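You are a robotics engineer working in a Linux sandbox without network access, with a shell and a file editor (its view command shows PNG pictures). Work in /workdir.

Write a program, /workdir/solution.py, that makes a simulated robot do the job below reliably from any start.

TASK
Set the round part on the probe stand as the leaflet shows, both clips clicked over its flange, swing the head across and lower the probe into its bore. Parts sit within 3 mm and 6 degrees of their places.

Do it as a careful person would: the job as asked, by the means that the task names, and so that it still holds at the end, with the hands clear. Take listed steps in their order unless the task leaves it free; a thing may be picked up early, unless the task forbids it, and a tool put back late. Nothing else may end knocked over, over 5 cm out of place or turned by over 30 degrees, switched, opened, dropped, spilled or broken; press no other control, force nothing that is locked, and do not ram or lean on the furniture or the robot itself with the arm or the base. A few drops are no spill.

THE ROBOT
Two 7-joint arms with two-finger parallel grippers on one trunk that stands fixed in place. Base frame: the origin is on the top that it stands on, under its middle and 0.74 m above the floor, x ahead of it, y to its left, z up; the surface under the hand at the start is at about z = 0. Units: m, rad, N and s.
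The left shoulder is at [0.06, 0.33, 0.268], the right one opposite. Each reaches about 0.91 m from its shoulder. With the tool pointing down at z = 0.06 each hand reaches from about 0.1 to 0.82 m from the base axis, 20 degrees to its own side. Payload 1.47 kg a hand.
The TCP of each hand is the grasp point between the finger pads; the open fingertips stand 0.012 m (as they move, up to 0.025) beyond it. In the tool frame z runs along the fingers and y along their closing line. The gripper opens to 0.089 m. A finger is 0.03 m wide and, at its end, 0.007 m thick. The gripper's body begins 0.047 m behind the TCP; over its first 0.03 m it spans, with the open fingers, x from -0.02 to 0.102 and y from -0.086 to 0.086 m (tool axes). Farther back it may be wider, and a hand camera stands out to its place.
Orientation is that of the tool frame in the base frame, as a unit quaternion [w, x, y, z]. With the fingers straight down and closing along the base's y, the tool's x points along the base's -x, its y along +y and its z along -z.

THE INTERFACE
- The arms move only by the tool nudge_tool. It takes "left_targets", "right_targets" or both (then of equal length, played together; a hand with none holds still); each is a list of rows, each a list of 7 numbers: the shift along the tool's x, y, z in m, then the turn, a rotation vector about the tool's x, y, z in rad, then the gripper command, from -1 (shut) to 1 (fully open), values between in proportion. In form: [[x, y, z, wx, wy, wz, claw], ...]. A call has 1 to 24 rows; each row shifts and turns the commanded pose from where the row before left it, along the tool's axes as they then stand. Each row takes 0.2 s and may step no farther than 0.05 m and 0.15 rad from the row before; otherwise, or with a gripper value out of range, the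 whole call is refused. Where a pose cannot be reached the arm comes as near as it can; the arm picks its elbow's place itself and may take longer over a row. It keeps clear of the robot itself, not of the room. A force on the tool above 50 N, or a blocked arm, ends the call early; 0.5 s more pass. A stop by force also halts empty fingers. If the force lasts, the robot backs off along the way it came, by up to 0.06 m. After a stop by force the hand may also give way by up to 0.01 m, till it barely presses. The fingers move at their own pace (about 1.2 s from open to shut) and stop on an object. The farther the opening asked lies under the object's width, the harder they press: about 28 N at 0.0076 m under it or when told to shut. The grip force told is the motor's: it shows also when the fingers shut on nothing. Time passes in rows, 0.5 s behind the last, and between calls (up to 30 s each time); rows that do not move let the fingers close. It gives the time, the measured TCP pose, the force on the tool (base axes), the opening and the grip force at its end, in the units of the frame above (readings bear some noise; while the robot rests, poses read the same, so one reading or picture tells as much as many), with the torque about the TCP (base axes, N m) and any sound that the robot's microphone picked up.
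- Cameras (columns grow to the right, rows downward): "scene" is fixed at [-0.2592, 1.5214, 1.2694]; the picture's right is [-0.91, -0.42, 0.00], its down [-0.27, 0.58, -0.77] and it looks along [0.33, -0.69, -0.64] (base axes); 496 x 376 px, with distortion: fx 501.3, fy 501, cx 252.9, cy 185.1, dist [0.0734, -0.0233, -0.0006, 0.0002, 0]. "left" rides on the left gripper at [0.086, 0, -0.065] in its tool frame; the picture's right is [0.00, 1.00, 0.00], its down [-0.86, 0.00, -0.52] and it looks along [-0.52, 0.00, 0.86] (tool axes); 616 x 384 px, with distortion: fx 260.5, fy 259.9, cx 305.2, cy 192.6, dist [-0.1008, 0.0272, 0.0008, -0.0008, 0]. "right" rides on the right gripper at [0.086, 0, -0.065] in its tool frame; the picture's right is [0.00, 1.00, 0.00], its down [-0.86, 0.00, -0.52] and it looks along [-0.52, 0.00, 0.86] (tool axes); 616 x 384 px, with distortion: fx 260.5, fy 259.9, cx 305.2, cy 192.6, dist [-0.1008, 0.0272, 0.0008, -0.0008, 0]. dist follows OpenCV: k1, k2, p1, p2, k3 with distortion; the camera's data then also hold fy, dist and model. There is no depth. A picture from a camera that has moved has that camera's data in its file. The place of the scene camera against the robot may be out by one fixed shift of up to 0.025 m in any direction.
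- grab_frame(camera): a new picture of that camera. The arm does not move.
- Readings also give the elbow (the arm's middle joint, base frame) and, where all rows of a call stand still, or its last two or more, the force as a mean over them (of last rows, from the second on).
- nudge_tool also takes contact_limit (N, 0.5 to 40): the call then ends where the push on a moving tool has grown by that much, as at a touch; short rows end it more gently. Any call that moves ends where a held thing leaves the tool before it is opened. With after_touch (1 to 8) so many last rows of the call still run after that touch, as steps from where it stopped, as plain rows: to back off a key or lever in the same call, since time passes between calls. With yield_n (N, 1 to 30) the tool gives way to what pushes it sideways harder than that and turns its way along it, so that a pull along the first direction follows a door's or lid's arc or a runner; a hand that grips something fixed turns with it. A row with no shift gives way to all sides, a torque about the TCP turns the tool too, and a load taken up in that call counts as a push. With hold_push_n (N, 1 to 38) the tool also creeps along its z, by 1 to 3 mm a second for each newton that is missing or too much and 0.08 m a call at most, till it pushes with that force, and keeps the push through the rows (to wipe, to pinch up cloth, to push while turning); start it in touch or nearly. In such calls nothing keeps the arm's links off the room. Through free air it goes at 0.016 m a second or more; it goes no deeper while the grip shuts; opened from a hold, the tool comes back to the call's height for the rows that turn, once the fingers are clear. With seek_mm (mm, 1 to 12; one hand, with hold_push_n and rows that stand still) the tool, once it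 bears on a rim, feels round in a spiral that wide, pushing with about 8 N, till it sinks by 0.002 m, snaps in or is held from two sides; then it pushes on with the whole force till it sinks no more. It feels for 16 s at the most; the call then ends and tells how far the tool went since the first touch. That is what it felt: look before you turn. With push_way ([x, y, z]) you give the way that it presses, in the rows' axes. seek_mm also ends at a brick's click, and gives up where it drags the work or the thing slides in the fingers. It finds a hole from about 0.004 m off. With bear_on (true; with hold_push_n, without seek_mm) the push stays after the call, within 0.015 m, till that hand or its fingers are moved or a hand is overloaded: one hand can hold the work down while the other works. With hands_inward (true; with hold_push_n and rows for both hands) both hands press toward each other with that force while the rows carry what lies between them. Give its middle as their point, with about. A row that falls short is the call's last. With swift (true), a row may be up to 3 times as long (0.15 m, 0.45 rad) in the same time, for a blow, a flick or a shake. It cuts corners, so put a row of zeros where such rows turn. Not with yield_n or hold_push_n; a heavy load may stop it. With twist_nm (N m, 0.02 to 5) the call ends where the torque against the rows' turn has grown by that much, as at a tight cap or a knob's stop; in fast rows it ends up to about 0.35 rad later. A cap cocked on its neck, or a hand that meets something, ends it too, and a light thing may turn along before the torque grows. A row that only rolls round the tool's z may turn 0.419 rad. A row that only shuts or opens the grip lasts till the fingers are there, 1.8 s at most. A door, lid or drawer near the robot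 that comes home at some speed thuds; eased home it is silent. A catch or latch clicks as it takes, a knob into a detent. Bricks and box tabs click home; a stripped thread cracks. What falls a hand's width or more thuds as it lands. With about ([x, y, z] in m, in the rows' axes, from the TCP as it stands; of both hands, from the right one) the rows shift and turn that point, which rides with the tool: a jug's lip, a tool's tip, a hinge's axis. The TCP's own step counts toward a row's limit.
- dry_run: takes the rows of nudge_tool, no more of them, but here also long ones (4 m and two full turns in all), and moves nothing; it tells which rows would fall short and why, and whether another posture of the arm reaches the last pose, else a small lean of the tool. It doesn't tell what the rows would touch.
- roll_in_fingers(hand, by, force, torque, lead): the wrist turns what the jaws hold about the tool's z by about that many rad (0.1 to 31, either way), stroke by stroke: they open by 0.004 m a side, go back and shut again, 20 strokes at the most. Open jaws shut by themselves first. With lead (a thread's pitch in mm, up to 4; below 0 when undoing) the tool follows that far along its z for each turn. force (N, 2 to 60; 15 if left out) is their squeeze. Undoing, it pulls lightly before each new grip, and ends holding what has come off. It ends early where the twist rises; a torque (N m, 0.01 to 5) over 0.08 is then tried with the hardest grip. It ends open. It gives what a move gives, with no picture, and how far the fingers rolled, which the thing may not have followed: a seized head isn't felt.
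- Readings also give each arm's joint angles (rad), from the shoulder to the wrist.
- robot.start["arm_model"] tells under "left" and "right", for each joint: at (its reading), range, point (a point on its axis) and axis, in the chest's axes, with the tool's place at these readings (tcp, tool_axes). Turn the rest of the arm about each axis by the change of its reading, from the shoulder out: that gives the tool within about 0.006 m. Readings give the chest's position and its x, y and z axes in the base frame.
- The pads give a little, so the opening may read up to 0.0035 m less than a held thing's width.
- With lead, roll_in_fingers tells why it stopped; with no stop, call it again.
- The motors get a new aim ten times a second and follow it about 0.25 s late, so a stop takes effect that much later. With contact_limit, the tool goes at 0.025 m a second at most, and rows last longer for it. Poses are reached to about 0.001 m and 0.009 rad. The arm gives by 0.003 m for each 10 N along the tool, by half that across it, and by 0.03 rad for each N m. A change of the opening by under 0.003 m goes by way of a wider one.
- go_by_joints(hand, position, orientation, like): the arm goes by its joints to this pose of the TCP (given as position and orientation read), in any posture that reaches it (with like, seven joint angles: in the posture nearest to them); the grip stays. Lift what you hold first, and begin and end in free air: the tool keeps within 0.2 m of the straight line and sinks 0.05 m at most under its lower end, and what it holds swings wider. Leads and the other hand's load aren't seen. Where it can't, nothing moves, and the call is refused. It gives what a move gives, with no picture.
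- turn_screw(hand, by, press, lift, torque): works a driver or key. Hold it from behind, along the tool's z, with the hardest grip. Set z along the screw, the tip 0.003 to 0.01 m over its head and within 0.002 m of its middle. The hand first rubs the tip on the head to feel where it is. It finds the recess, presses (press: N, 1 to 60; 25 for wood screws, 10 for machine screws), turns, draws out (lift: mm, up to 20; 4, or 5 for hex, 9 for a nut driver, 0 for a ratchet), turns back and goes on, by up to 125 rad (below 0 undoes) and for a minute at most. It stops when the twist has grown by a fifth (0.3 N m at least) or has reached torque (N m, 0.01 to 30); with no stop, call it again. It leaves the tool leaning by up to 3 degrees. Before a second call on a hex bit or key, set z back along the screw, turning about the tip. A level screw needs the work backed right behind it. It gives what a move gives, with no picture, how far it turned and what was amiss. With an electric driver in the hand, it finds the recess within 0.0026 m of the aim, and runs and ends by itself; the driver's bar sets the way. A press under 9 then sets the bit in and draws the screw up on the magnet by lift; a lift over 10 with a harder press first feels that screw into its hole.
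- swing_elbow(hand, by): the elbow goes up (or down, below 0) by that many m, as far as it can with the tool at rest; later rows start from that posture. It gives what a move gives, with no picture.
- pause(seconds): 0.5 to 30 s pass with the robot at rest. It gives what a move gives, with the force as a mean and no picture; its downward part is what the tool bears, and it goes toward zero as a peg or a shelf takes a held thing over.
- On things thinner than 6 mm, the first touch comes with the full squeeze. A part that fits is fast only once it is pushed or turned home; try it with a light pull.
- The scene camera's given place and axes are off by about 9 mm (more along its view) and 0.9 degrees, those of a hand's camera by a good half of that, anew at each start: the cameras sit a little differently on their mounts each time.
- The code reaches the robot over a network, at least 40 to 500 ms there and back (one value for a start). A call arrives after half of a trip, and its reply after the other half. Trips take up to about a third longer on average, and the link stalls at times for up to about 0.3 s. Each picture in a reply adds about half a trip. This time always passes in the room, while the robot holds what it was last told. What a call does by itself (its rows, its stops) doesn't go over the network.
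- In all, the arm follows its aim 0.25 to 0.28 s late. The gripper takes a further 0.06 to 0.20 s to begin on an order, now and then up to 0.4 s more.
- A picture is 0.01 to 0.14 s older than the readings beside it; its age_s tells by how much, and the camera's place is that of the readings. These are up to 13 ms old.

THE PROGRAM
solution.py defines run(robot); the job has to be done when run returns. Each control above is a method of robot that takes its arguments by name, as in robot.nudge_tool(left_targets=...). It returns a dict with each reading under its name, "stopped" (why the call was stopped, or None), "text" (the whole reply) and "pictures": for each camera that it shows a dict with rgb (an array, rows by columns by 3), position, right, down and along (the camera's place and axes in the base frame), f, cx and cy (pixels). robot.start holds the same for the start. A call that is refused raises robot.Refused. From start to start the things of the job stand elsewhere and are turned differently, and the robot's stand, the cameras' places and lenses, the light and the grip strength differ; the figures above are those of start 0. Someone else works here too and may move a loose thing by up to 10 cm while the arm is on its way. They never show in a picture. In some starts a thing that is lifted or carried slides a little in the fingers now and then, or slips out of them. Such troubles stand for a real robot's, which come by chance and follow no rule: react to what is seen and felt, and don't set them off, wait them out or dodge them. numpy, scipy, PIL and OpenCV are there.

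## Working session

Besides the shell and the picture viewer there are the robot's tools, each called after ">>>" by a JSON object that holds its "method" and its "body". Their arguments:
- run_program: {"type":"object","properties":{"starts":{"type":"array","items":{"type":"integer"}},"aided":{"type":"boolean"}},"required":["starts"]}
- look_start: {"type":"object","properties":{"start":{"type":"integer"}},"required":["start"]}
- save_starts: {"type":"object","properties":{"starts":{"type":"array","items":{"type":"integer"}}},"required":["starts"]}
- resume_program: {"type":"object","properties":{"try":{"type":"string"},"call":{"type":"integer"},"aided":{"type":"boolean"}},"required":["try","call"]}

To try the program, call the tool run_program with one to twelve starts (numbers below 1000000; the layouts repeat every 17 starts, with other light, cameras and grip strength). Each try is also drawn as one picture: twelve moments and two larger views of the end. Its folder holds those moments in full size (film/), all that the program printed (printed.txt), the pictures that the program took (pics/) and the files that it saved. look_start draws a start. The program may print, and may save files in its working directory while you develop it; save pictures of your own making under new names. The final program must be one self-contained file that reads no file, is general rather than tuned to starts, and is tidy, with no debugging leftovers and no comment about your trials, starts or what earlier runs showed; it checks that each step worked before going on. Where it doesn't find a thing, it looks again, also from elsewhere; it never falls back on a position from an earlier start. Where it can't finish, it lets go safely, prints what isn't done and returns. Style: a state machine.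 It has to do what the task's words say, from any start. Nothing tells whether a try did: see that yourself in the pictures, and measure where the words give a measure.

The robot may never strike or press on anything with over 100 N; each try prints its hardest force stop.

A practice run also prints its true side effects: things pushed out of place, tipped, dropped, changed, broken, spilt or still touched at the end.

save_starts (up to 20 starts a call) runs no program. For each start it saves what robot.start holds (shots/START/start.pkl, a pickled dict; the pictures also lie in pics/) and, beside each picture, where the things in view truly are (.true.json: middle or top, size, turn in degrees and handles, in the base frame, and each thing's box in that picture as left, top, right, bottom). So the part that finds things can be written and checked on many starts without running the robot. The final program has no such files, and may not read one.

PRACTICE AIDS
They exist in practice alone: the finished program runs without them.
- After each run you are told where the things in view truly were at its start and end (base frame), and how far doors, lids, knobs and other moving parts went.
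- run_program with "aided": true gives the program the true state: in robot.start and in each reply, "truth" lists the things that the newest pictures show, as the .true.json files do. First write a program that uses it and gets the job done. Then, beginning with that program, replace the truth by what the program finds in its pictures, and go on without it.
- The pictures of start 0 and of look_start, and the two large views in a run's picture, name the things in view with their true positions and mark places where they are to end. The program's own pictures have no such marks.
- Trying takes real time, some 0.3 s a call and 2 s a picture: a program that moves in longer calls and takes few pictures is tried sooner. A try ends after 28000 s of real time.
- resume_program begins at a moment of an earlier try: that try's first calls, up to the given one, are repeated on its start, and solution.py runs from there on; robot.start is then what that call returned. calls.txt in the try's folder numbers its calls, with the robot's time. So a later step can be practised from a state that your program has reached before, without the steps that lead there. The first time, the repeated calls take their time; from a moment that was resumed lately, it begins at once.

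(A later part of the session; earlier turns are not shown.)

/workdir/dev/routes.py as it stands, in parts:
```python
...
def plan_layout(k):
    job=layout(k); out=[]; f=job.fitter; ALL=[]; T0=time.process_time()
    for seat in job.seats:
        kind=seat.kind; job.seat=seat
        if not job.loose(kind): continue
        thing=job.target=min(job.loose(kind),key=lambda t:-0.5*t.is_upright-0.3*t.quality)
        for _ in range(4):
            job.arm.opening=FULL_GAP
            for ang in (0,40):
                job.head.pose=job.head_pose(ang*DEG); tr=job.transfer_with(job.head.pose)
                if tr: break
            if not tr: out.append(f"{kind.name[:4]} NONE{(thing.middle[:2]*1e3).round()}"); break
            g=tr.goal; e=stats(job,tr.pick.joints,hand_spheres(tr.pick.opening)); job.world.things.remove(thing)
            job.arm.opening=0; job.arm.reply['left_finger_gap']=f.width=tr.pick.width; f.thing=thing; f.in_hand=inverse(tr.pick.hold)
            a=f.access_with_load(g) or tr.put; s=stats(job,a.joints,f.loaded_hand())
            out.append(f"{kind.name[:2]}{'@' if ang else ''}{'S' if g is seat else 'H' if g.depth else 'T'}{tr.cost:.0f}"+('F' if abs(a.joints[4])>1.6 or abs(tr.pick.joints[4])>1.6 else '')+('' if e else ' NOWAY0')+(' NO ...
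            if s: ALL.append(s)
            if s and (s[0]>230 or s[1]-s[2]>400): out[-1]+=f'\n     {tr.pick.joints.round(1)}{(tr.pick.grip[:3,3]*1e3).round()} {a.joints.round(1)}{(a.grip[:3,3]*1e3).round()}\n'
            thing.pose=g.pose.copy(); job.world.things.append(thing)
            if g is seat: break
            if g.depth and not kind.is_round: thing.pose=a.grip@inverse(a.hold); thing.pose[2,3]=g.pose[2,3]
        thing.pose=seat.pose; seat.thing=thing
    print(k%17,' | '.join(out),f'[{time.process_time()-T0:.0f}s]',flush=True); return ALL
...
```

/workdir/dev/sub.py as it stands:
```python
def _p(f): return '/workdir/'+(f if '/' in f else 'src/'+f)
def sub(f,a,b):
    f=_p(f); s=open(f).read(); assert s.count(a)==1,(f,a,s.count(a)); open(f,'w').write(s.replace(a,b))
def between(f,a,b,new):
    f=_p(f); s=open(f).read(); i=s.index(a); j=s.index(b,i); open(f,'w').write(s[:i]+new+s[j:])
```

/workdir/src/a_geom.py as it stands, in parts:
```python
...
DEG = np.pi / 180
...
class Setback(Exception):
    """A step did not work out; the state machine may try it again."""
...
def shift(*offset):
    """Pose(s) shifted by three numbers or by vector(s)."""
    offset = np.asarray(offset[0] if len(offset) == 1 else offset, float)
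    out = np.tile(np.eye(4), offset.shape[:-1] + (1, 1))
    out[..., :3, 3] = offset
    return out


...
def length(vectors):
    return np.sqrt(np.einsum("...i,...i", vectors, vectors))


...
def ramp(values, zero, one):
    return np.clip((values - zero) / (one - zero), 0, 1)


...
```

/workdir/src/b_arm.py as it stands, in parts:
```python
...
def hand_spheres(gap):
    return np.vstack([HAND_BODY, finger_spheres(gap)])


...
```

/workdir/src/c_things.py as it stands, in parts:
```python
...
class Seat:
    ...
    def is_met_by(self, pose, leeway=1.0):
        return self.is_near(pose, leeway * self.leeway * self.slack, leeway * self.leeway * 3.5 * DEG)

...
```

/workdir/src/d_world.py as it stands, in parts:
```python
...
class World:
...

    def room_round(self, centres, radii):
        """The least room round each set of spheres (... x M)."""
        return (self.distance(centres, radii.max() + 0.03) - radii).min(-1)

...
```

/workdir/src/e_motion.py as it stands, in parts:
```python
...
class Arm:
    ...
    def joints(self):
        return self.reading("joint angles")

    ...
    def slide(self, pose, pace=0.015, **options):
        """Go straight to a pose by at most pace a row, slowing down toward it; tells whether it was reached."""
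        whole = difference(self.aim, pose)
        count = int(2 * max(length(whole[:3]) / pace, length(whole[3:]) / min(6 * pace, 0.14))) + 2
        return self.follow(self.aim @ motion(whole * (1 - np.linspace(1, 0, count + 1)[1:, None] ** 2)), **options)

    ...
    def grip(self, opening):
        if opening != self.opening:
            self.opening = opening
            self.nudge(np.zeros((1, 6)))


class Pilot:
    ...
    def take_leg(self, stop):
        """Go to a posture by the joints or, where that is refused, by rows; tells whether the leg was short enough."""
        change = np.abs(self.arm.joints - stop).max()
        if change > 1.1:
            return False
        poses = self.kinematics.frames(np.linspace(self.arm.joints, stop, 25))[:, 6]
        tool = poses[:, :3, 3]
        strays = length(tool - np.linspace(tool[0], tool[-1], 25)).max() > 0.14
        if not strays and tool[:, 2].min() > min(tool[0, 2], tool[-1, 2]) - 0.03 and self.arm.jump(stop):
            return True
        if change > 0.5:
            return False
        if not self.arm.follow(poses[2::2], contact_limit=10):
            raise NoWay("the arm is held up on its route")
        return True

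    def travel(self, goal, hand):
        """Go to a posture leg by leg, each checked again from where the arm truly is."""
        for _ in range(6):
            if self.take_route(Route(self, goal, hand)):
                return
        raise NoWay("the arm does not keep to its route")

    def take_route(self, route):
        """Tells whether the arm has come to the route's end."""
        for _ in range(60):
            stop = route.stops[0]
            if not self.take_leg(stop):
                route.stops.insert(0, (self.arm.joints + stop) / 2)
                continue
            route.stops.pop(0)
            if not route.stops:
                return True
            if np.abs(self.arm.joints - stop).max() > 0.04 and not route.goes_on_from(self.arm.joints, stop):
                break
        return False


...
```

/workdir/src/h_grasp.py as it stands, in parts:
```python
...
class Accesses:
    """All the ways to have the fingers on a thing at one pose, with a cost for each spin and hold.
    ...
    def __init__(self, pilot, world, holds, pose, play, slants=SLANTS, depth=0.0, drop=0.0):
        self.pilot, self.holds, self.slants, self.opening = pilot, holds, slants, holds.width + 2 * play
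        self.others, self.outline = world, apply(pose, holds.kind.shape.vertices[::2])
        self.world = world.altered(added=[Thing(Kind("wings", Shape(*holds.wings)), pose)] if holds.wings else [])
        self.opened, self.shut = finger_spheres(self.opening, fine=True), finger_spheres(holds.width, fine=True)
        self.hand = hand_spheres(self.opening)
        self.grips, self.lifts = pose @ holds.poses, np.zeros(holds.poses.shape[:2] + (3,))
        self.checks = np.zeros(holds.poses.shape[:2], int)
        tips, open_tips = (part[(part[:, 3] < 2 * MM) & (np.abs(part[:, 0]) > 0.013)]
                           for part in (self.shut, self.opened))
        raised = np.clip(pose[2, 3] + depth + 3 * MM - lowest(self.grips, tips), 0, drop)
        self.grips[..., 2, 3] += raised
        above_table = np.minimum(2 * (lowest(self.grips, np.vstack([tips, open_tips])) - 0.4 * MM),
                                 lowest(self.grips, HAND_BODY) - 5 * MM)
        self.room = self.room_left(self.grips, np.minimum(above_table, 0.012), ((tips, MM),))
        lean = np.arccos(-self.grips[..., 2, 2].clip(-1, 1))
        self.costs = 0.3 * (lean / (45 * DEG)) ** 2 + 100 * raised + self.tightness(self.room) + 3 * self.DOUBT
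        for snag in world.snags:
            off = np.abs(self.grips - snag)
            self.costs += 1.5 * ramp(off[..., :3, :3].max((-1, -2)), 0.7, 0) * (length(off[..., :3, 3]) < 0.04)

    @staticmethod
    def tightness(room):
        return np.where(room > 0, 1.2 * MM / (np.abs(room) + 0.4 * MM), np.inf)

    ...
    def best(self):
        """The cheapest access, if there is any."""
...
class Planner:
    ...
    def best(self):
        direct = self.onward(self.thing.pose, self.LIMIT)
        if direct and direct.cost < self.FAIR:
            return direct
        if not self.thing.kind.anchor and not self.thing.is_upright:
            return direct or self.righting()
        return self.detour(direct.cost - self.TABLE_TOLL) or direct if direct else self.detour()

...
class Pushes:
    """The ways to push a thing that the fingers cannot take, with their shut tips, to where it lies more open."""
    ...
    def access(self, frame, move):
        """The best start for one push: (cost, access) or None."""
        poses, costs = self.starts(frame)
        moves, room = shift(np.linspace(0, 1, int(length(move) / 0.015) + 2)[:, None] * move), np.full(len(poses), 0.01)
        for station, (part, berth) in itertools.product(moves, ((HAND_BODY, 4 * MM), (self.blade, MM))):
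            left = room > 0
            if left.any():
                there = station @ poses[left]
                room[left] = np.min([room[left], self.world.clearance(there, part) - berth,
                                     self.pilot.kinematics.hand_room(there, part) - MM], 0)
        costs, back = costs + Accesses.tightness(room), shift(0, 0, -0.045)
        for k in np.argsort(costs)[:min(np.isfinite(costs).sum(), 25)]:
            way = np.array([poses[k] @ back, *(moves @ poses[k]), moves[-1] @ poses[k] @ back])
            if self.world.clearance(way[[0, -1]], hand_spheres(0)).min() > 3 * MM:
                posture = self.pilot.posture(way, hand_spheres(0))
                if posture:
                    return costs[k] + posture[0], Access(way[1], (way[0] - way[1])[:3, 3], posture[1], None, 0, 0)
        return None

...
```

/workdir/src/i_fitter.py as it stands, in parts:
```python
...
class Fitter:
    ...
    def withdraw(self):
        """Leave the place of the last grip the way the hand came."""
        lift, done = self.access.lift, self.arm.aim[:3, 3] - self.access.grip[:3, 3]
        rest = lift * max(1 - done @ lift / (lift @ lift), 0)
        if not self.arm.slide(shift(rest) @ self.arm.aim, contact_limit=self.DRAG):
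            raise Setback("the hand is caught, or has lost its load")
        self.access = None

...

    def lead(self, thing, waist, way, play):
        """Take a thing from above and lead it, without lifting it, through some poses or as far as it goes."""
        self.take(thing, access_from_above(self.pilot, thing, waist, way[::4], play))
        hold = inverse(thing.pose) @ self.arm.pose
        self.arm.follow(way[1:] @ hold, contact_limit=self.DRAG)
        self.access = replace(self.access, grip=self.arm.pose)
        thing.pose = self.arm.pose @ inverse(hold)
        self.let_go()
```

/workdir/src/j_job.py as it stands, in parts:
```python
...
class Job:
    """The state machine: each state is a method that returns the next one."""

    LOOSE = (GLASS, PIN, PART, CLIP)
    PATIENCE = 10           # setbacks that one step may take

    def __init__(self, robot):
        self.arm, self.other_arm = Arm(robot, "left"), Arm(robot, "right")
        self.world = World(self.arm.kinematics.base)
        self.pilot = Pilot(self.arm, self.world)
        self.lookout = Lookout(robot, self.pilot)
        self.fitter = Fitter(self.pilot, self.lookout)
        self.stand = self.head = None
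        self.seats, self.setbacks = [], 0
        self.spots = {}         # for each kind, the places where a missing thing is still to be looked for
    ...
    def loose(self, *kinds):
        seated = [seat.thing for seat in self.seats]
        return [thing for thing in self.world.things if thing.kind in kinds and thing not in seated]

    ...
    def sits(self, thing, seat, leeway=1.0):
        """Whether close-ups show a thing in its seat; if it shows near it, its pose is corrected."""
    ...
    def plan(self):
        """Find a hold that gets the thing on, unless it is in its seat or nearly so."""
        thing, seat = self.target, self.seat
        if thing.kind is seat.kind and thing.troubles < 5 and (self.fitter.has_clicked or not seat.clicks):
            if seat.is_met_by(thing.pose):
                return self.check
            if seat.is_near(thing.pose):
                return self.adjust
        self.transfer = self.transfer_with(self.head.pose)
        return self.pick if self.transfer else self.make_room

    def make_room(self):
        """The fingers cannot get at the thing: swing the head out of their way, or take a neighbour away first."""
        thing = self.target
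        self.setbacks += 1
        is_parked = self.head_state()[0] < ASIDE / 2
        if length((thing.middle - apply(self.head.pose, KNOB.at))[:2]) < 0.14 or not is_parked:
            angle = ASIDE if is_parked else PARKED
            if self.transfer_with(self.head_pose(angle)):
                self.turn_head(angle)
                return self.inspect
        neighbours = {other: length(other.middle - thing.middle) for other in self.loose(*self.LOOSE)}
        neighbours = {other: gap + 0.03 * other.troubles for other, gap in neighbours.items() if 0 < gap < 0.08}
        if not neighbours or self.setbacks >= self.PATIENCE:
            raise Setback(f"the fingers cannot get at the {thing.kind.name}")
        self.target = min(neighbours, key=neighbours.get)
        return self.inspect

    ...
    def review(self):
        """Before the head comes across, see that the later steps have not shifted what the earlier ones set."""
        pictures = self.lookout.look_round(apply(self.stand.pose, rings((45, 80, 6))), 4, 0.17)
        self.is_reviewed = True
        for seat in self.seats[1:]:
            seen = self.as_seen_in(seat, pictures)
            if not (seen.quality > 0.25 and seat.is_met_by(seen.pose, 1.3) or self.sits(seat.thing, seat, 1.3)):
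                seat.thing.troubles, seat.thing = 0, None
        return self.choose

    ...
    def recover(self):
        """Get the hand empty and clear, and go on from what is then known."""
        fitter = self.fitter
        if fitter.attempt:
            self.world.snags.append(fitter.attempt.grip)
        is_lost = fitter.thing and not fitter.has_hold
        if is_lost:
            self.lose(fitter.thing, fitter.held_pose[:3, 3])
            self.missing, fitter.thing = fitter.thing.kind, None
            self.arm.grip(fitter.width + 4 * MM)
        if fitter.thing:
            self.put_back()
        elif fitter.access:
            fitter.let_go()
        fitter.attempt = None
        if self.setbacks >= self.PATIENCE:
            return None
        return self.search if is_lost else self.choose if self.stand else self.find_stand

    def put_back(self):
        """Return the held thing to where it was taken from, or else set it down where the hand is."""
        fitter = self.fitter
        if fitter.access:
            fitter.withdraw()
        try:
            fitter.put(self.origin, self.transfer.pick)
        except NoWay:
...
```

```bash
cd /workdir; cat dev/hook.py dev/trace.py dev/res.py dev/drop.py; cat t.py; cat dev/fallen.py; cat lg
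```

```text
# ---- development hook
import pickle,time
np.set_printoptions(precision=3,suppress=True,linewidth=190)
DESC=1
def describe(t):
    R=t.pose[:3,:3]; return f"{t.kind.name} q{t.quality:.2f} mid {(t.middle*1e3).round(1)} tilt {np.arccos(R[2,2].clip(-1,1))/DEG:.1f} axis {heading(R[:,2])/DEG:.0f} x {heading(R[:,0])/DEG:.0f}/{np.arcsin(R[2,0].clip(-1,1))/DEG:.0f}"
class Proxy:
    def __init__(s,robot):
        s._r=robot; s.start=robot.start; s.state=robot.start; s.n=0; s.calls=0; s.log=open('log.txt','w'); s.raw=open('raw.pkl','wb'); s.truth=robot.start.get('truth')
    def __getattr__(s,name):
        f=getattr(s._r,name)
        if name=='Refused': return f
        def call(**kw):
            try: r=f(**kw); s.calls+=1
            except s._r.Refused as e: print(s.calls,name,'REFUSED',e,np.round(kw.get('like',0),2),file=s.log); raise
            if name!='grab_frame': pickle.dump((s.calls,name,kw,{k:v for k,v in r.items() if k.startswith('left') or k in('t','text')}),s.raw); s.raw.flush()
            if name=='grab_frame':
                p=dict(r['pictures'][kw['camera']]); p['rgb']=cv2.imencode('.png',p['rgb'][:,:,::-1])[1]; s.truth=r.get('truth')
                pickle.dump(dict(pic=p,state={k:v for k,v in s.state.items() if k not in('pictures','truth')},truth=r.get('truth')),open(f'v{s.n:03d}.pkl','wb')); print(f'{s.calls} PIC v{s.n:03d}',file=s.log); s.n+=1
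            elif 'left_position' in r:
                s.state=r; notes=[l for l in r['text'].split('\n') if l and not re.match(r't:|stops so far|right|chest|left joints|left_(position|orientation|contact_force|torque|finger_gap|gripper_force|joint angles|elbow|mean force)',l)]
                if name=='go_by_joints' and kw['hand']=='left':
                    dq=np.abs(np.array(kw['like'])-r['left_joint angles']).max(); notes.append(np.round(r['left_joint angles'],1))
                    if dq>0.2: notes+=['POSTURE',np.round(kw['like'],1)]
                rows=kw.get('left_targets'); what=name if rows is None else f"nudge{len(rows)} {(np.sum(rows,0)[:3]*1e3).round(1)} c{rows[-1][6]:.2f} "+str({k:(np.round(v,2).tolist()) for k,v in kw.items() if k!='left_targets'} or '')
                print(s.calls,f"t{r['t']}",what,'->',(np.array(r['left_position'])*1e3).round(1),'F',r['left_contact_force'],'gap',round(r['left_finger_gap']*1e3,1),r['left_gripper_force'],*[n.replace('(left hand): the force on the tool changed by as much as was asked; the commanded pose now lies on the row\'s line, as far along as the tool got','touch') if isinstance(n,str) else n for n in notes],file=s.log)
            s.log.flush(); return r
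        return call
    def note(s,*a): print('#',*[round(float(x),2) if isinstance(x,np.floating) else x for x in a],file=s.log); s.log.flush()

KINDS={k.name:k for k in (STAND,HEAD,HOLDER,GLASS,PART,PIN,CLIP)}
MMDEG=np.array([1e3]*3+[1/DEG]*3)
lean=lambda a: round(np.arccos(-a.grip[2,2].clip(-1,1))/DEG)
_see=Fitter.see_load
def _see_load(s,guess):
    out=_see(s,guess); m=shift(s.thing.kind.shape.middle); d=out@m; g=guess@m
    s.lookout.robot.note('load',((d[:3,3]-g[:3,3])*1e3).round(1),(g[:3,:3]@difference(g,d)[3:]/DEG).round(1)); return out
Fitter.see_load=_see_load
_wi=Fitter.work_in
def _work_in(s,seat,hi):
    h=lambda: round((s.held_pose[2,3]-seat.pose[2,3])*1e3,1); h0=h()
    try: _wi(s,seat,hi)
    finally: s.lookout.robot.note('height',h0,'->',h(),'lim',round(hi*1e3,1),'off',((s.arm.pose[:2,3]-s.access.grip[:2,3])*1e3).round(1))
Fitter.work_in=_work_in
_find_head=find_head
SEEN=[None]
def find_head(*a):
    SEEN[0]=_find_head(*a); return SEEN[0]
class TracedJob(Job):
    seen=property(lambda s:SEEN[0],lambda s,v:SEEN.__setitem__(0,v))
    def as_seen_in(s,seat,pictures):
        s.seen=seen=Job.as_seen_in(s,seat,pictures)
        if s.now=='review': s.lookout.robot.note('review',seat.name,round(seen.quality,2),(difference(seat.nearest(seen.pose),seen.pose)*MMDEG).round(1))
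        return seen
    def run(s,first=None):
        def wrap(state):
            def go():
                nxt=s.step(state); return nxt and wrap(nxt)
            return go
        first=first or s.get_ready; s.recover=(lambda f:lambda:wrap(f)())(s.recover); s.recover.__name__='recover'
        s.get_ready=wrap(first); Job.run(s)
    def step(s,state):
        r=s.lookout.robot; t0=time.process_time(); name=s.now=state.__name__
        if name in('choose','inspect','plan','swing','lower','check','review','search') and s.stand and not s.fitter.thing: s.save(name)
        r.note('STATE',name,'call',r.calls); s.seen=None
        try: nxt=state()
        except Setback as e: r.note('SETBACK',e); raise
        finally:
            if s.seen and name=='check': r.note('check',s.seat.name,round(s.seen.quality,2),(difference(s.seat.nearest(s.seen.pose),s.seen.pose)*MMDEG).round(1))
            elif s.seen and name!='review': r.note('head',round(s.seen.quality,2),(difference(s.head_pose(0),s.seen.pose)*MMDEG).round(1)[[5,2]],'now',(np.array(s.head_state())*[1/DEG,1e3]).round(1))
            if time.process_time()-t0>15: r.note('cpu',round(time.process_time()-t0))
        if name in('find_stand','search'):
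            r.note('cam',(difference(np.eye(4),s.lookout.camera.correction)*1e3).round(1),'stand',(s.stand.pose[:3,3]*1e3).round(1))
            for t in s.world.things[4:]:
                if name=='find_stand' or t in s.loose(s.seat.kind): r.note('   ',describe(t))
        if name in('inspect',): r.note('   ',describe(s.target))
        if name=='inspect_holder': r.note('   ',*map(describe,s.loose(HOLDER)))
        if name=='plan' and nxt==s.pick: t=s.transfer; r.note('plan',t.goal.name,(t.goal.pose[:2,3]*1e3).round(),round(t.cost,1),'lean',lean(t.pick),lean(t.put),'width',round(t.pick.width*1e3,1),'lift',(t.pick.lift*1e3).round(),'at',(inverse(t.pick.hold)[:3,3]*1e3).round(1))
        return nxt
    def save(s,name):
        c=s.lookout.camera; T=s.world.things; ix=lambda t:T.index(t) if t in T else None
        pickle.dump(dict(state=name,cam=(c.correction,c.gains,c.table_green),things=[(t.kind.name,t.pose,t.quality,t.troubles) for t in T[2:]],heights=s.world.clutter.heights.astype(np.float32),
            seats=[ix(x.thing) for x in s.seats],target=ix(s.target),joints=s.arm.joints,opening=s.arm.opening,start=s.start),open(f's{s.lookout.robot.calls:03d}.pkl','wb'))
    def restore(s,d):
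        c=s.lookout.camera; c.correction,c.gains,c.table_green=d['cam']; T=s.world.things
        T+=[Thing(KINDS[n],p,q,k) for n,p,q,k in d['things']]; s.world.clutter.heights=d['heights']; s.world.clutter.rebuild()
        s.stand,s.head=T[2:4]; s.seats=leaflet(s.stand.pose)
        for x,k in zip(s.seats,d['seats']): x.thing=T[k] if k else None
        s.target=T[d['target']] if d['target'] else None; s.seat=next((x for x in s.seats if not x.thing),None); s.arm.opening=d['opening']
        return getattr(s,d['state'])
def begin(robot,resume=None):
    d=None
    if isinstance(resume,list):
        resume=min(resume,key=lambda r:np.abs(pickle.load(open(f'/workdir/runs/{r[0]}/s{r[1]:03d}.pkl','rb'))['joints']-robot.start['left_joint angles']).max())
    if resume:
        d=pickle.load(open(f'/workdir/runs/{resume[0]}/s{resume[1]:03d}.pkl','rb'))
        robot.start={**d['start'],**{k:v for k,v in robot.start.items() if k!='pictures'}}
    p=Proxy(robot); job=TracedJob(p)
    job.start={k:v for k,v in robot.start.items() if k!='pictures'}; job.start['pictures']={'left':{**robot.start['pictures']['left'],'rgb':np.zeros(robot.start['pictures']['left']['rgb'].shape[:2]+(0,),np.uint8)}}
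    if d: p.calls=resume[1]
    return job,(job.restore(d) if d else None)
RESUME=None
def run(robot):
    t0=time.time(); job,state=begin(robot,RESUME); job.run(state); print('real',round(time.time()-t0),'cpu',round(time.process_time()),'seated',sum(x.thing is not None for x in job.seats))
RESUME=('039_start58',391)
_choose=Job.choose
def choose(s):
    if s.seats[4].thing: return None
    return _choose(s)
Job.choose=choose

# ---- dev: let flat things fall, to exercise the recovery
DROPS={GLASS.name:['mid','seat'],PART.name:['mid','seat','seat']}
_carry=Fitter.carry
def _dropping_carry(s,seat,access):
    todo=DROPS.get(s.thing.kind.name)
    if not todo: return _carry(s,seat,access)
    rng=np.random.default_rng(int(abs(s.arm.joints).sum()*1e4)); how=todo.pop(0)
    if how=='seat': s.pilot.travel(access.joints,s.loaded_hand()); v=0.006
    else:
        r=Route(s.pilot,access.joints,s.loaded_hand()); st=[s.arm.joints]+r.stops; k=rng.integers(len(st)-1); f=rng.uniform(.2,.8)
        for q in st[1:k+1]+[st[k]*(1-f)+st[k+1]*f]: s.pilot.take_leg(q)
        v=0.012
    a=rng.uniform(0,6.28); w=s.arm.aim[:3,:3].T@np.array([np.cos(a)*v,np.sin(a)*v,0.002])
    s.lookout.robot.note('DROP',s.thing.kind.name,how,(s.held_pose[:3,3]*1e3).round())
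    s.arm.opening=s.width+0.012; s.arm.nudge([[*w,0,0,0]]*3); s.arm.nudge([[0]*6]*3); s.arm.grip(0)
    JOB[0].setbacks=0
    s.check_hold()
    return _carry(s,seat,access)
Fitter.carry=_dropping_carry
JOB=[None]
_choose=Job.choose
def choose(s):
    JOB[0]=s
    if s.seats[4].thing: return None
    return _choose(s)
Job.choose=choose
exec(open('/workdir/dev/fallen.py').read().split("if __name__")[0])
for n in map(int,sys.argv[1:]):
    if n<0: job=offline('042_start114',534); t=job.target; job.seat=job.seats[3]
    else: job,t,gap=sample(n)
    out=f'{n} {t.kind.name[:4]} {(t.middle[:2]*1e3).round()} ax {heading(t.pose[:3,2])/DEG:.0f}'
    for _ in range(3):
        t0=time.process_time(); p=Pushes(job.pilot,t).best()
        if not p: out+=f' | NO PUSH {time.process_time()-t0:.0f}s'; break
        a,m=p; t.pose=shift(m)@t.pose; out+=f' | {(m[:2]*1e3).round()} lean {lean(a)} {time.process_time()-t0:.0f}s'
        tr=plan(job)
        if tr: out+=f' OK {tr.cost:.1f}'; break
    print(out,flush=True)
exec(open('/workdir/dev/off.py').read())
import os
def lying(kind,rng):
    if kind is PIN: T=turn(1,np.pi/2)@turn(2,rng.uniform(0,6.28))
    elif kind is CLIP: T=turn(1,87.5*DEG)@turn(2,rng.choice([-1,1])*86*DEG)
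    else: T=np.eye(4)
    T=turn(2,rng.uniform(0,6.28))@T@shift(-kind.shape.middle); return shift(0,0,-apply(T,kind.shape.vertices)[:,2].min())@T
def sample(n):
    rng=np.random.default_rng(n); job=layout(LAYOUTS[n%len(LAYOUTS)]); kind=[PIN,PIN,CLIP,CLIP,PIN,CLIP,GLASS,PART][n%8]
    things=job.loose(kind)
    if not things: return None
    i={GLASS:0,PIN:3,PART:4,CLIP:6}[kind]
    for s in job.seats[:i]:
        L=job.loose(s.kind)
        if L: s.thing=L[0]; L[0].pose=s.pose
    job.seat=job.seats[i]; t=job.target=job.loose(kind)[0]; w=job.world.altered([t]); a,b=t.middle*[1,1,0],job.seat.pose[:3,3]*[1,1,0]
    solid=lambda T: w.distance(apply(T,kind.shape.vertices)*[1,1,0]+0.007*UP).min()
    for _ in range(500):
        T=shift(a+(b-a)*rng.uniform(0,1)+rng.normal(size=3)*[.04,.04,0])@lying(kind,rng)
        if solid(T)>0 and w.distance((apply(T,kind.shape.middle))[None])[0]>0: break
    if kind is PIN and rng.uniform()<0.7:
        d=np.cross(UP,T[:3,2])*rng.choice([-1,1])
        for _ in range(int(rng.uniform(0,120))):
            if solid(shift(d*MM)@T)>0.2*MM: T=shift(d*MM)@T; continue
            m=apply(T,kind.shape.middle); O=[shift(m+d*0.5*MM)@turn(2,s*2*DEG)@shift(-m)@T for s in(1,-1)]; O=max(O,key=solid)
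            if solid(O)<0.2*MM: break
            T=O
    t.pose=T; return job,t,solid(T)
def plan(job):
    for ang in (0,40):
        tr=job.transfer_with(job.head_pose(ang*DEG))
        if tr or length((job.target.middle-apply(job.head.pose,KNOB.at))[:2])>0.14: return tr
if __name__=='__main__':
    for n in (range(int(sys.argv[1]),int(sys.argv[2]),2) if sys.argv[1]!='l' else map(int,sys.argv[2:])):
        s=sample(n)
        if not s: continue
        job,t,gap=s
        if gap>14*MM and length(t.middle[:2]-[.06,.33])>0.15: print(n,t.kind.name[:4],'open',flush=True); continue
        t0=time.process_time(); tr=plan(job); rel=(t.middle-job.stand.pose[:3,3])[:2]*1e3
        near=sorted([(o.distance(apply(t.pose,t.kind.shape.vertices)).min(),o.kind.name) for o in job.world.things if o is not t])[:2]
        print(n,t.kind.name[:4],f'{tr.cost:.1f} w{tr.pick.width*1e3:.0f}' if tr else 'NONE',(t.middle[:2]*1e3).round(),'rel',rel.round(),f'axis {heading(t.pose[:3,2])/DEG:.0f} gap {gap*1e3:.0f}',[(round(d*1e3),k) for d,k in near],f'{time.process_time()-t0:.0f}s',flush=True)
#!/bin/bash
# compact log: lg run [from] [to]
sed 's/stopped in row . (left hand): it sank and bears again, or is held from two sides; the commanded pose is now the measured one/SANK/; s/.push_way.: \[[^]]*\]//; s/go_by_joints/go/; s/.contact_limit.: /lim/; s/the left tool went since the first touch/went/; s/stops so far: [^[]*N)\?//; s/  */ /g' /workdir/runs/$1*/log.txt | awk -v a=${2:-0} -v b=${3:-99999} '$1+0>0{c=$1+0} c>=a&&c<=b' | cut -c1-${W:-260}
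```

```bash
cd /workdir; cp -r src src_bak_0940; cat > t2.py <<'EOF'
exec(open('/workdir/dev/sub.py').read())
sub('i_fitter.py','''    def lead(self, thing, waist, way, play):''','''    def shove(self, thing, access, move):
        """Push a thing along with the tips of the shut fingers, as far as it goes."""
        self.attempt = access
        self.arm.grip(0)
        self.pilot.travel(access.joints, hand_spheres(0))
        self.access = access
        if not self.arm.slide(access.grip, 0.01, contact_limit=self.TOUCH):
            raise Setback(f"the fingers touched something on their way to the {thing.kind.name}")
        self.arm.slide(shift(move) @ access.grip, 0.005, contact_limit=self.TOUCH)
        thing.pose = shift((self.arm.aim - access.grip)[:3, 3]) @ thing.pose
        self.access = replace(access, grip=self.arm.aim)
        self.withdraw()

    def lead(self, thing, waist, way, play):''')
sub('d_world.py','''    def room_round(self, centres, radii):''','''    def snag_costs(self, poses):
        """What it costs to bring the tool to poses like those at which something went wrong."""
        offs = [np.abs(poses - snag) for snag in self.snags]
        return sum(1.5 * ramp(off[..., :3, :3].max((-1, -2)), 0.7, 0) * (length(off[..., :3, 3]) < 0.04) for off in offs)

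    def room_round(self, centres, radii):''')
sub('h_grasp.py','''        for snag in world.snags:
            off = np.abs(self.grips - snag)
            self.costs += 1.5 * ramp(off[..., :3, :3].max((-1, -2)), 0.7, 0) * (length(off[..., :3, 3]) < 0.04)
''','''        self.costs += world.snag_costs(self.grips)
''')
sub('h_grasp.py','''        costs, back = costs + Accesses.tightness(room), shift(0, 0, -0.045)''','''        costs, back = costs + Accesses.tightness(room) + self.world.snag_costs(poses), shift(0, 0, -0.045)''')
sub('j_job.py','''        """The fingers cannot get at the thing: swing the head out of their way, or take a neighbour away first."""''','''        """The fingers cannot get at the thing: swing the head aside, push it into the open or take a neighbour away."""''')
sub('j_job.py','''        neighbours = {other: length(other.middle - thing.middle) for other in self.loose(*self.LOOSE)}
        neighbours = {other: gap + 0.03 * other.troubles for other, gap in neighbours.items() if 0 < gap < 0.08}
        if not neighbours or self.setbacks >= self.PATIENCE:
            raise Setback(f"the fingers cannot get at the {thing.kind.name}")
''','''        if self.setbacks >= self.PATIENCE:
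            raise Setback(f"the fingers cannot get at the {thing.kind.name}")
        push = None if thing.kind.anchor and thing.is_upright else Pushes(self.pilot, thing).best()
        if push:
            self.fitter.shove(thing, *push)
            return self.inspect
        neighbours = {other: length(other.middle - thing.middle) for other in self.loose(*self.LOOSE)}
        neighbours = {other: gap + 0.03 * other.troubles for other, gap in neighbours.items() if 0 < gap < 0.08}
        if not neighbours:
            raise Setback(f"the fingers cannot get at the {thing.kind.name}")
''')
sub('e_motion.py','''        change = np.abs(self.arm.joints - stop).max()
        if change > 1.1:
            return False
''','''        turns = self.arm.joints - stop
        if max(abs(self.arm.joints[1]), abs(stop[1])) < 0.15:       # the first and third axes are then as one
            turns[[0, 2]] = turns[0] + turns[2]
        change = np.abs(turns).max()
        if change > 1.1:
            return False
''')
sub('e_motion.py','for _ in range(6):\n            if self.take_route','for _ in range(4):\n            if self.take_route')
sub('e_motion.py','for _ in range(60):\n            stop','for _ in range(45):\n            stop')
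sub('c_things.py','leeway * self.leeway * 3.5 * DEG','leeway * self.leeway * 2.5 * DEG')
EOF
python t2.py; ./lg 042_start114 | grep -n 'keep to its\|SETBACK' | head; ./lg 042_start114 530 600 | cut -c1-200 | head -70
```

```text
141:# SETBACK the arm stopped on its way (stopped (left hand): the held thing left the tool; the commanded pose is now the measured one)
413:# SETBACK the arm does not keep to its route
449:# SETBACK the fingers cannot get at the centring pin
537:# SETBACK the fingers cannot get at the centring pin
570:# SETBACK the fingers cannot get at the centring pin
599:# SETBACK the fingers cannot get at the centring pin
629:# SETBACK the fingers cannot get at the centring pin
658:# SETBACK the fingers cannot get at the centring pin
530 PIC v082
531 t968.6 go -> [414. 162.8 196.3] F [-0.9, 0.3, 0.3] gap 89.0 0.1 [ 1.2 -0.8 -0.8 2.9 1. -0.1 1. ]
532 t970.8 go -> [273.7 154.3 136.7] F [-0.5, -0.8, -0.2] gap 89.0 0.0 [ 0.9 -0.8 -0.6 3. 0. 0.7 0. ]
533 t972.5 go -> [246.4 328.6 95.2] F [-0.4, 0.1, -0.4] gap 89.0 0.2 [ 0.7 -0.7 -0.5 3. -0.6 1.2 -0.5]
534 PIC v083
# centring pin q0.79 mid [245. 332.3 6. ] tilt 90.0 axis -4 x 86/27
# STATE plan call 534
# STATE make_room call 534
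# SETBACK the fingers cannot get at the centring pin
# STATE recover call 534
```

```bash
cd /workdir; grep -h '^# check the \(left\|right\) clip\|^# review the \(left\|right\) clip' runs/04[12]_*/log.txt | awk '{print $2,$4,$6,$NF}' | tr -d ']' | sort | awk '{k=$1" "$2; a[k]=a[k]" "$4"("$3")"} END{for(k in a) print k":"a[k]}'
```

```text
review left: 1.6(0.54) -0.3(0.55) (0.56) 2.3(0.56) 0.7(0.57) 2.5(0.57) (0.58) 1.4(0.58) 1.5(0.58) 1.2(0.59) 2.5(0.59) 0.9(0.6) -1.6(0.61) 0.6(0.61) -0.6(0.62) (0.63) -0.7(0.63) -3.4(0.63) -4.9(0.63) -0.6(0.64) 0.7(0.65) -0.1(0.66) -0.4(0.66) 1.1(0.67)
review right: -2.8(0.52) 0.4(0.53) 2.4(0.53) -1.6(0.54) -2.5(0.54) 0.6(0.54) (0.55) -0.8(0.55) 0.6(0.56) 1.4(0.56) -0.3(0.57) -0.6(0.57) -0.7(0.57) 3.9(0.57) -0.1(0.58) -1.5(0.58) -1.2(0.59) -0.9(0.6) 0.6(0.6) (0.61) -1.6(0.61) 0.8(0.63) (0.65)
check left: 1.8(0.46) 2.4(0.46) (0.51) 1.2(0.51) (0.53) 7.9(0.53) -0.5(0.54) (0.55) -1.3(0.55) -3.2(0.55) 2.9(0.57) (0.59) 2.8(0.6) -0.1(0.63) -0.3(0.64) 0.8(0.64) 0.8(0.64) 0.7(0.65) -0.7(0.67) 0.1(0.67) 0.1(0.68) -1.1(0.69) -1.4(0.7) 2.2(0.71)
check right: -0.3(0.51) 3.5(0.51) -0.7(0.52) 1.3(0.52) -0.8(0.53) -1.4(0.53) 0.4(0.53) -0.4(0.54) 0.2(0.54) 2.1(0.54) -0.4(0.55) -0.7(0.55) -1.4(0.55) -1.5(0.55) -0.3(0.56) -0.3(0.56) -1.5(0.56) -1.9(0.56) 0.1(0.57) 3.9(0.57) -1.6(0.58) -1.7(0.58) (0.6)
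```

```bash
cd /workdir; ls runs/042_start124 | grep -v '^[vs][0-9]' ; cat runs/042_start124/printed.txt | tail; ./lg 042_start124 | grep '^#' | grep -v '# load' | tail -42 | cut -c1-170; cat dev/truths.py | head -20
```

```text
calls.txt
film
film.png
log.txt
pics
printed.txt
raw.pkl
solution.py
setback: the round part does not sit as it should
setback: the clip has been moved
done: the part is clipped to the stand and the probe is in its bore
real 1463 cpu 186 seated 7
# clip q0.61 mid [161.3 159.4 7.4] tilt 89.3 axis -29 x -119/-5
# STATE plan call 536
# plan the holder [304. 110.] 5.1 lean 9 80 width 16.0 lift [-0. -0. 45.] at [-51.9 0. 29. ]
# STATE pick call 536
# SETBACK the clip has been moved
# STATE recover call 539
# STATE choose call 539
# STATE inspect_holder call 539
# holder q0.67 mid [267.7 140. 10. ] tilt 0.0 axis 0 x -0/0
# STATE inspect call 550
# clip q0.66 mid [159.3 212.5 6.8] tilt 86.6 axis -24 x -113/-4
# STATE plan call 568
# plan the holder [238. 94.] 5.3 lean 8 80 width 16.0 lift [-2. -4. 45.] at [-51.9 -0. 29. ]
# STATE pick call 568
# STATE put call 577
# height -0.6 -> -0.6 lim 2.0 off [0.7 0.4]
# STATE inspect call 587
# clip q0.62 mid [247.4 92. 32. ] tilt 0.0 axis 0 x -15/0
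# STATE plan call 597
# plan the right clip [263. 268.] 1.7 lean 10 10 width 16.0 lift [ 0. 0. 45.] at [ 7. 0. 60.4]
# STATE pick call 597
# STATE put call 605
# height -0.0 -> -0.0 lim 4.0 off [ 0.9 -1.2]
# STATE check call 615
# check the right clip 0.53 [ 0. -0.2 0. 0. 0. -1.4]
# STATE choose call 628
# STATE review call 628
# review centring pin 1 0.69 [ 0.6 -0.6 0. 0. 0. 0. ]
# review centring pin 2 0.0 [-0.2 0.1 -0. 0. 0. -0. ]
# review centring pin 2 0.56 [-0. 0.6 -0. 0. 0. -0. ]
# review centring pin 3 0.55 [-0.1 0. 0. 0. 0. -0. ]
# review the round part 0.62 [-0.6 1.2 -0.4 0.8 0.8 -0. ]
# review the left clip 0.63 [ 0.8 0. -0. 0. 0. -4.9]
# review the left clip 0.63 [-0.8 -0.1 0. 0. 0. -3.4]
# review the right clip 0.56 [ 0.4 -0.2 0. 0. 0. 0.6]
# STATE choose call 692
# STATE swing call 692
# head 0.79 [0. 0.9] now [91.7 -1.2]
# STATE lower call 711
# head 0.82 [90.1 0.4] now [89.9 49.9]
# STATE finish call 732
# head 0.82 [ 89.9 -49.5] now [89.9 49.5]
import json,glob
def truth(s):
    seen={}
    for f in sorted(glob.glob(f'/workdir/shots/{s}/pics/*.true.json')):
        for t in json.load(open(f))['things']:
            seen[(t['name'],tuple(t.get('centre',t.get('top',[]))))]=t
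    return list(seen.values())
if __name__=='__main__':
    for s in range(17):
        T=truth(s); print('start',s)
        for t in T:
            if t['name'] in('glass insert','round part','centring pin','stage clip','pin holder','swivel column','small probe head'):
                print('   ',t['name'],t['centre'],t.get('yaw'),t.get('tilt'))
```

```bash
cd /workdir; for d in runs/04[012]_*; do echo -n "$(basename $d): "; grep -o 'heard:.*' $d/log.txt | grep -ow 'snap\|pop' | tr '\n' ' '; echo; done; grep -h -o 'heard:.*' runs/04[012]_*/log.txt | sed 's/[0-9.]\+/N/g' | cut -c1-110 | sort | uniq -c | sort -rn | head -20
```

```text
040_start58: 
041_start102: snap snap 
041_start103: snap pop snap pop snap pop snap snap 
041_start104: snap snap 
041_start105: snap snap 
041_start106: snap snap 
041_start107: snap snap 
041_start108: snap snap 
041_start109: snap snap 
041_start110: snap snap 
041_start111: snap snap 
041_start112: snap snap 
041_start113: snap snap 
042_start114: 
042_start115: snap snap 
042_start116: snap snap 
042_start117: snap pop snap pop snap snap 
042_start118: snap snap 
042_start119: snap snap pop snap pop snap 
042_start120: snap snap 
042_start121: snap snap 
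042_start122: snap snap 
042_start123: snap snap 
042_start124: snap snap 
042_start125: snap snap 
     30 heard: snap
     19 heard: snap stopped in row N touch
     14 heard: click stopped in row N touch
     14 heard: click
      7 heard: pop
      4 heard: snap stopped in row N (left hand): it sank and bears again, or is held from two sides; the commanded po
```

```bash
cd /workdir; for r in 041_start103 042_start117 042_start119; do echo == $r; ./lg $r | grep -B4 -A1 'heard: pop' | grep -v '^# \(load\|STATE\)' | cut -c1-190; done; echo; echo GOOD;  ./lg 041_start103 | grep -A5 'heard: snap' | tail -14 | cut -c1-190
```

```text
== 041_start103
646 t1060.6 nudge2 [ 0. 0. -0.] c-1.00 {lim4.0} -> [263.5 369.4 133. ] F [0.8, -0.5, -0.9] gap 16.2 28.0
647 t1062.7 nudge5 [ 4.9 -0. 27.6] c-1.00 {lim4.0} -> [263.5 369. 105.6] F [0.6, 0.9, -0.7] gap 16.2 27.4
648 t1065.5 nudge11 [ 3.5 -0.1 19.2] c-1.00 {lim4.0} -> [264. 369.8 88. ] F [1.9, -2.9, 0.2] gap 16.2 28.1 heard: snap stopped in row 10 touch
# height -0.1 -> -0.1 lim 4.0 off [0.6 0.7]
649 t1066.6 nudge1 [0. 0. 0.] c-0.50 -> [263.5 370.9 89.2] F [0.5, -0.9, -0.2] gap 21.6 0.1 heard: pop
650 t1069.5 nudge8 [ -8.1 0.1 -44.4] c-0.50 {lim13.0} -> [264.9 369.2 133.1] F [-0.5, -0.3, -0.2] gap 21.6 0.1
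--
681 t1127.3 nudge2 [-0.7 -0.4 0.9] c-0.46 {lim4.0} -> [258.8 371.9 91.9] F [-0.1, 0.7, -0.4] gap 24.1 0.1
682 t1128.8 nudge1 [0. 0. 0.] c-1.00 -> [259. 371.5 91.9] F [0.7, -1.2, 0.1] gap 15.7 27.8 heard: snap
683 PIC v116
684 t1132.1 nudge8 [ 8. 0. -45.3] c-1.00 {lim13.0} -> [258. 371.2 137.5] F [-0.1, 0.3, -0.3] gap 15.7 28.2 heard: pop
--
687 t1134.6 nudge2 [ 0. -0. -0.] c-1.00 {lim4.0} -> [259.1 371. 137.5] F [0.7, -0.8, 0.2] gap 15.7 27.9
688 t1136.6 nudge5 [-4.9 0. 27.6] c-1.00 {lim4.0} -> [259.6 370.7 108.6] F [0.0, 0.7, 0.4] gap 15.7 28.3
689 t1139.0 nudge11 [-3.2 -0.3 19.2] c-1.00 {lim4.0} -> [259. 371.2 92.2] F [-0.7, 1.2, -1.0] gap 15.7 28.0 heard: snap stopped in row 8 touch
# height 0.3 -> 0.3 lim 4.0 off [-0.3 0.7]
690 t1140.3 nudge1 [0. 0. 0.] c-0.50 -> [259. 369.9 92.3] F [0.0, -0.7, 0.2] gap 21.5 0.1 heard: pop
691 t1143.1 nudge7 [ 7.6 -0. -44. ] c-0.50 {lim13.0} -> [259.1 371.2 138. ] F [0.4, 0.7, 0.3] gap 21.5 0.0
== 042_start117
465 t756.2 nudge5 [-9.6 -0. 26.3] c-1.00 {lim4.0} -> [263.7 566.4 89.7] F [-0.5, 1.0, 0.4] gap 15.6 27.8
466 t758.4 nudge11 [-6.8 0.3 18.3] c-1.00 {lim4.0} -> [263.8 566.5 73.9] F [-1.0, 1.0, -1.5] gap 15.6 28.2 heard: snap stopped in row 8 touch
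# height 0.2 -> 0.2 lim 4.0 off [-0.2 0.2]
467 t760.7 nudge8 [0. 0. 0.] c-1.00 {'hold_push_n': 7.0, } -> [263.9 566.5 73.9] F [-6.6, -3.9, 7.4] gap 15.6 28.1
468 t762.3 nudge1 [0. 0. 0.] c-0.50 -> [264. 566.7 73.9] F [-0.3, 0.1, 0.6] gap 21.8 0.1 heard: pop
469 t765.0 nudge7 [ 15.4 -0.1 -42.1] c-0.50 {lim13.0} -> [264.8 566.6 116. ] F [0.5, 0.5, -0.1] gap 21.8 0.1
--
485 t791.9 nudge2 [-0.2 0.5 0.2] c-0.46 {lim4.0} -> [264.5 569.7 90.8] F [0.4, 0.0, -0.4] gap 23.4 0.0
486 t793.1 nudge1 [0. 0. 0.] c-1.00 -> [263.8 568.6 90.6] F [-0.9, -2.5, 1.2] gap 16.3 27.8 heard: snap
487 PIC v108
488 t796.1 nudge8 [ 0. 0. -45.2] c-1.00 {lim13.0} -> [263.7 569.6 135.8] F [0.0, -0.4, -0.8] gap 16.3 28.2 heard: pop
== 042_start119
703 t1320.1 nudge11 [ 6.7 -0.2 18.3] c-1.00 {lim4.0} -> [269.6 458.4 97.1] F [-0.7, 0.3, -0.3] gap 15.5 27.9 stopped in row 4 touch
704 t1322.5 nudge8 [0. 0. 0.] c-1.00 {'hold_push_n': 6.0, } -> [269.4 458.6 87.4] F [-0.1, -1.3, 4.7] gap 15.5 27.8 heard: snap
# height 9.6 -> -0.1 lim 4.0 off [-0.2 -0. ]
705 t1325.0 nudge8 [0. 0. 0.] c-1.00 {'hold_push_n': 7.0, } -> [269.5 458.6 87.4] F [-1.9, -1.1, 6.1] gap 15.5 28.5
706 t1326.6 nudge1 [0. 0. 0.] c-0.50 -> [269.2 458.6 87.2] F [0.6, 0.2, 0.2] gap 21.8 0.0 heard: pop
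707 t1329.6 nudge8 [-15.6 0. -42.3] c-0.50 {lim13.0} -> [269.4 459.1 130.5] F [-0.4, -0.3, 0.5] gap 21.8 0.1
--
722 t1360.3 nudge2 [0.2 0.1 0.6] c-0.46 {lim4.0} -> [264. 468.5 90.5] F [-0.1, 0.2, -0.3] gap 23.9 0.0
723 t1362.0 nudge1 [0. 0. 0.] c-1.00 -> [264.1 468.2 90.6] F [0.5, -1.6, 0.7] gap 15.8 28.0 heard: snap
724 PIC v157
725 t1365.5 nudge8 [ 0. 0. -45.6] c-1.00 {lim13.0} -> [263.6 468.1 136. ] F [-0.4, -0.1, -0.2] gap 15.8 27.9 heard: pop

GOOD
--
732 t1217.4 nudge8 [0. 0. 0.] c-1.00 {'hold_push_n': 6.0, } -> [263.9 362.5 91.7] F [0.1, 0.4, 6.5] gap 16.0 27.5 heard: snap
# height 7.9 -> -1.2 lim 4.0 off [ 0.5 -0.3]
733 t1218.9 nudge1 [0. 0. 0.] c-0.50 -> [263.8 362.6 91.6] F [0.0, -0.2, -1.0] gap 21.4 0.1
734 t1221.8 nudge8 [ 29.7 0. -35.4] c-0.50 {lim13.0} -> [263.1 362.5 136.4] F [-0.4, 0.2, -0.4] gap 21.4 0.1
# STATE check call 734
735 t1223.9 go -> [208.9 454.4 140. ] F [-0.7, 0.7, 0.3] gap 21.4 0.0 [ 0.4 -0.8 -0.2 3.1 -0.8 1.5 2. ]
--
861 t1434.5 nudge8 [0. 0. 0.] c-1.00 {'hold_push_n': 6.0, } -> [264.1 263.4 88. ] F [-4.5, -5.3, 3.1] gap 16.0 27.5 heard: snap
# height 9.4 -> 0.2 lim 4.0 off [ 0.8 -0.6]
862 t1436.0 nudge1 [0. 0. 0.] c-0.50 -> [264. 263.4 87.9] F [0.2, 0.5, 0.4] gap 21.7 0.0
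863 t1438.8 nudge7 [ -7.6 0.1 -44.1] c-0.50 {lim13.0} -> [265.1 263.6 131.3] F [0.7, 0.3, 0.4] gap 21.7 0.0
# STATE check call 863
864 t1440.6 go -> [252.7 280.8 139.9] F [0.3, 0.2, 1.2] gap 21.7 0.1 [ 0.4 -0.8 -0.1 2.9 -0.1 1.2 -0.4]
```

```bash
cd /workdir; cat > t2.py <<'EOF'
exec(open('/workdir/dev/sub.py').read())
sub('j_job.py','''            if not (seen.quality > 0.25 and seat.is_met_by(seen.pose, 1.3) or self.sits(seat.thing, seat, 1.3)):
                seat.thing.troubles, seat.thing = 0, None
''','''            is_met = seat.is_met_by(seen.pose, 1.3) if seen.quality > 0.25 else self.sits(seat.thing, seat, 1.3)
            has_sprung = seat.clicks and not self.fitter.has_clicked
            if has_sprung or not is_met:
                seat.thing.troubles, seat.thing = self.STUBBORN * has_sprung, None
''')
sub('j_job.py','''    PATIENCE = 10           # setbacks that one step may take
''','''    PATIENCE = 10           # setbacks that one step may take
    STUBBORN = 5            # troubles after which a thing in its seat is taken out and set anew
''')
sub('j_job.py','''thing.troubles < 5 and (self.fitter.has_clicked or not seat.clicks):''','''thing.troubles < self.STUBBORN and (self.fitter.has_clicked or not seat.clicks):''')
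EOF
python t2.py; awk 'length>120{print FILENAME": "FNR": "length}' src/*.py; ./lg 042_start114 | sed -n 150,175p | cut -c1-200;  ./lg 042_start114 | sed -n 405,415p | cut -c1-200
```

```text
src/d_world.py: 92: 121
115 t226.7 go -> [320.2 280.9 344.6] F [-0.1, -0.2, 0.3] gap 88.5 0.1 [ 0.3 -0.4 -0.1 2.1 0.1 1.8 -1.3]
116 t228.4 go -> [260.5 404.9 247.8] F [-0.3, 0.1, 0.9] gap 88.5 0.0 [-0.2 -0.5 -0.4 2.4 0.2 1.7 -2. ]
117 t230.1 go -> [214.3 430. 127.2] F [0.5, 0.4, 0.6] gap 88.5 0.0 [-0.5 -0.3 -0.7 2.7 0.3 1.4 -2.6]
118 PIC v025
119 t232.6 go -> [214.9 430.4 276.7] F [0.6, -0.1, 0.1] gap 88.5 0.1 [-0.6 -0.6 -0.5 2.5 0.3 1.8 -2.3]
120 t235.1 go -> [328.4 446.2 295.7] F [0.8, -1.1, -0.4] gap 88.5 0.0 [-0.5 0. 0. 1.9 0.1 2. -2.5]
121 t236.9 go -> [465.2 360.3 285.1] F [0.6, -0.7, 0.1] gap 88.5 0.0 [-0.6 0.7 0.8 1.2 -0.1 2.2 -2.7]
122 PIC v026
# cam [ -3.8 4.5 -9.1 -10.8 1.7 -8. ] stand [262.8 417.6 0. ]
# centring pin q0.69 mid [235.4 139.4 18.5] tilt 0.0 axis 63 x 26/-0
# centring pin q0.67 mid [476. 351.2 18.5] tilt 0.0 axis -154 x -91/-0
# centring pin q0.64 mid [245.1 332.5 6. ] tilt 90.0 axis -3 x 87/-31
# STATE choose call 122
# STATE inspect call 122
123 t244.8 go -> [383.1 188.8 189.5] F [-0.7, -1.7, 0.4] gap 88.5 0.0 [ 0.1 0. 0.4 2.1 -0.1 1.5 -2.3]
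124 t246.8 go -> [249.5 143.9 105.8] F [0.3, -0.5, 0.2] gap 88.5 0.0 [ 0.8 -0.6 0.1 3. -0.2 0.7 -1.9]
125 PIC v027
126 t249.4 go -> [239.8 149.8 104.4] F [0.3, 0.0, 0.2] gap 88.5 0.1 [ 0.7 -0.5 0.1 2.9 -0. 0.8 -1. ]
127 t251.5 go -> [225.3 149.8 107.1] F [-0.1, 0.7, -0.5] gap 88.5 0.0 [ 0.7 -0.5 0.2 2.8 0.1 0.9 -0. ]
128 PIC v028
129 t254.1 go -> [222.5 133.3 106.6] F [0.0, -0.4, 0.6] gap 88.5 0.1 [ 0.5 -0.6 0.3 2.9 0.3 0.9 0.8]
130 t256.1 go -> [231.5 125.2 106.7] F [0.2, 0.0, 0.2] gap 88.5 0.2 [ 0.4 -0.6 0.4 3. 0.6 0.8 1.7]
131 PIC v029
# centring pin q0.81 mid [235.7 139.5 18.5] tilt 0.0 axis 91 x 48/-0
# STATE plan call 131
# plan centring pin 1 [298. 418.] 2.9 lean 10 10 width 12.0 lift [-0. 0. 45.] at [ 9.6 0. 39.6]
348 t626.1 go -> [479.3 354.3 85.5] F [-0.3, 0.1, -0.6] gap 20.0 0.0 [-0.1 0. 0.1 2.5 -0.2 0.5 -2.4] POSTURE [ 0.5 0. -0.5 2.5 -0.2 0.5 -2.4]
349 t627.7 go -> [479.3 354.3 85.5] F [-1.0, -0.3, -0.2] gap 20.0 0.1 [-0.1 0. 0.1 2.5 -0.2 0.5 -2.4] POSTURE [ 0.5 0. -0.5 2.5 -0.2 0.5 -2.4]
350 t629.4 go -> [479.3 354.3 85.5] F [0.4, 0.0, 0.3] gap 20.0 0.1 [-0.1 0. 0.1 2.5 -0.2 0.5 -2.4] POSTURE [ 0.5 0. -0.5 2.5 -0.2 0.5 -2.4]
351 t631.1 go -> [479.3 354.3 85.5] F [0.5, 0.7, 0.0] gap 20.0 0.0 [-0.1 0. 0.1 2.5 -0.2 0.5 -2.4] POSTURE [ 0.5 0. -0.5 2.5 -0.2 0.5 -2.4]
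352 t632.7 go -> [479.3 354.3 85.5] F [0.1, -1.1, -1.2] gap 20.0 0.1 [-0.1 0. 0.1 2.5 -0.2 0.5 -2.4] POSTURE [ 0.5 0. -0.5 2.5 -0.2 0.5 -2.4]
353 t634.4 go -> [479.3 354.3 85.5] F [-0.9, -0.4, 0.6] gap 20.0 0.0 [-0.1 0. 0.1 2.5 -0.2 0.5 -2.4] POSTURE [ 0.5 0. -0.5 2.5 -0.2 0.5 -2.4]
354 t636.1 go -> [479.3 354.3 85.5] F [0.4, 0.5, -0.2] gap 20.0 0.0 [-0.1 0. 0.1 2.5 -0.2 0.5 -2.4] POSTURE [ 0.5 0. -0.5 2.5 -0.2 0.5 -2.4]
355 t637.7 go -> [479.3 354.3 85.5] F [-0.8, 0.4, 0.2] gap 20.0 0.0 [-0.1 0. 0.1 2.5 -0.2 0.5 -2.4] POSTURE [ 0.5 0. -0.5 2.5 -0.2 0.5 -2.4]
# SETBACK the arm does not keep to its route
# STATE recover call 355
# STATE choose call 355
```

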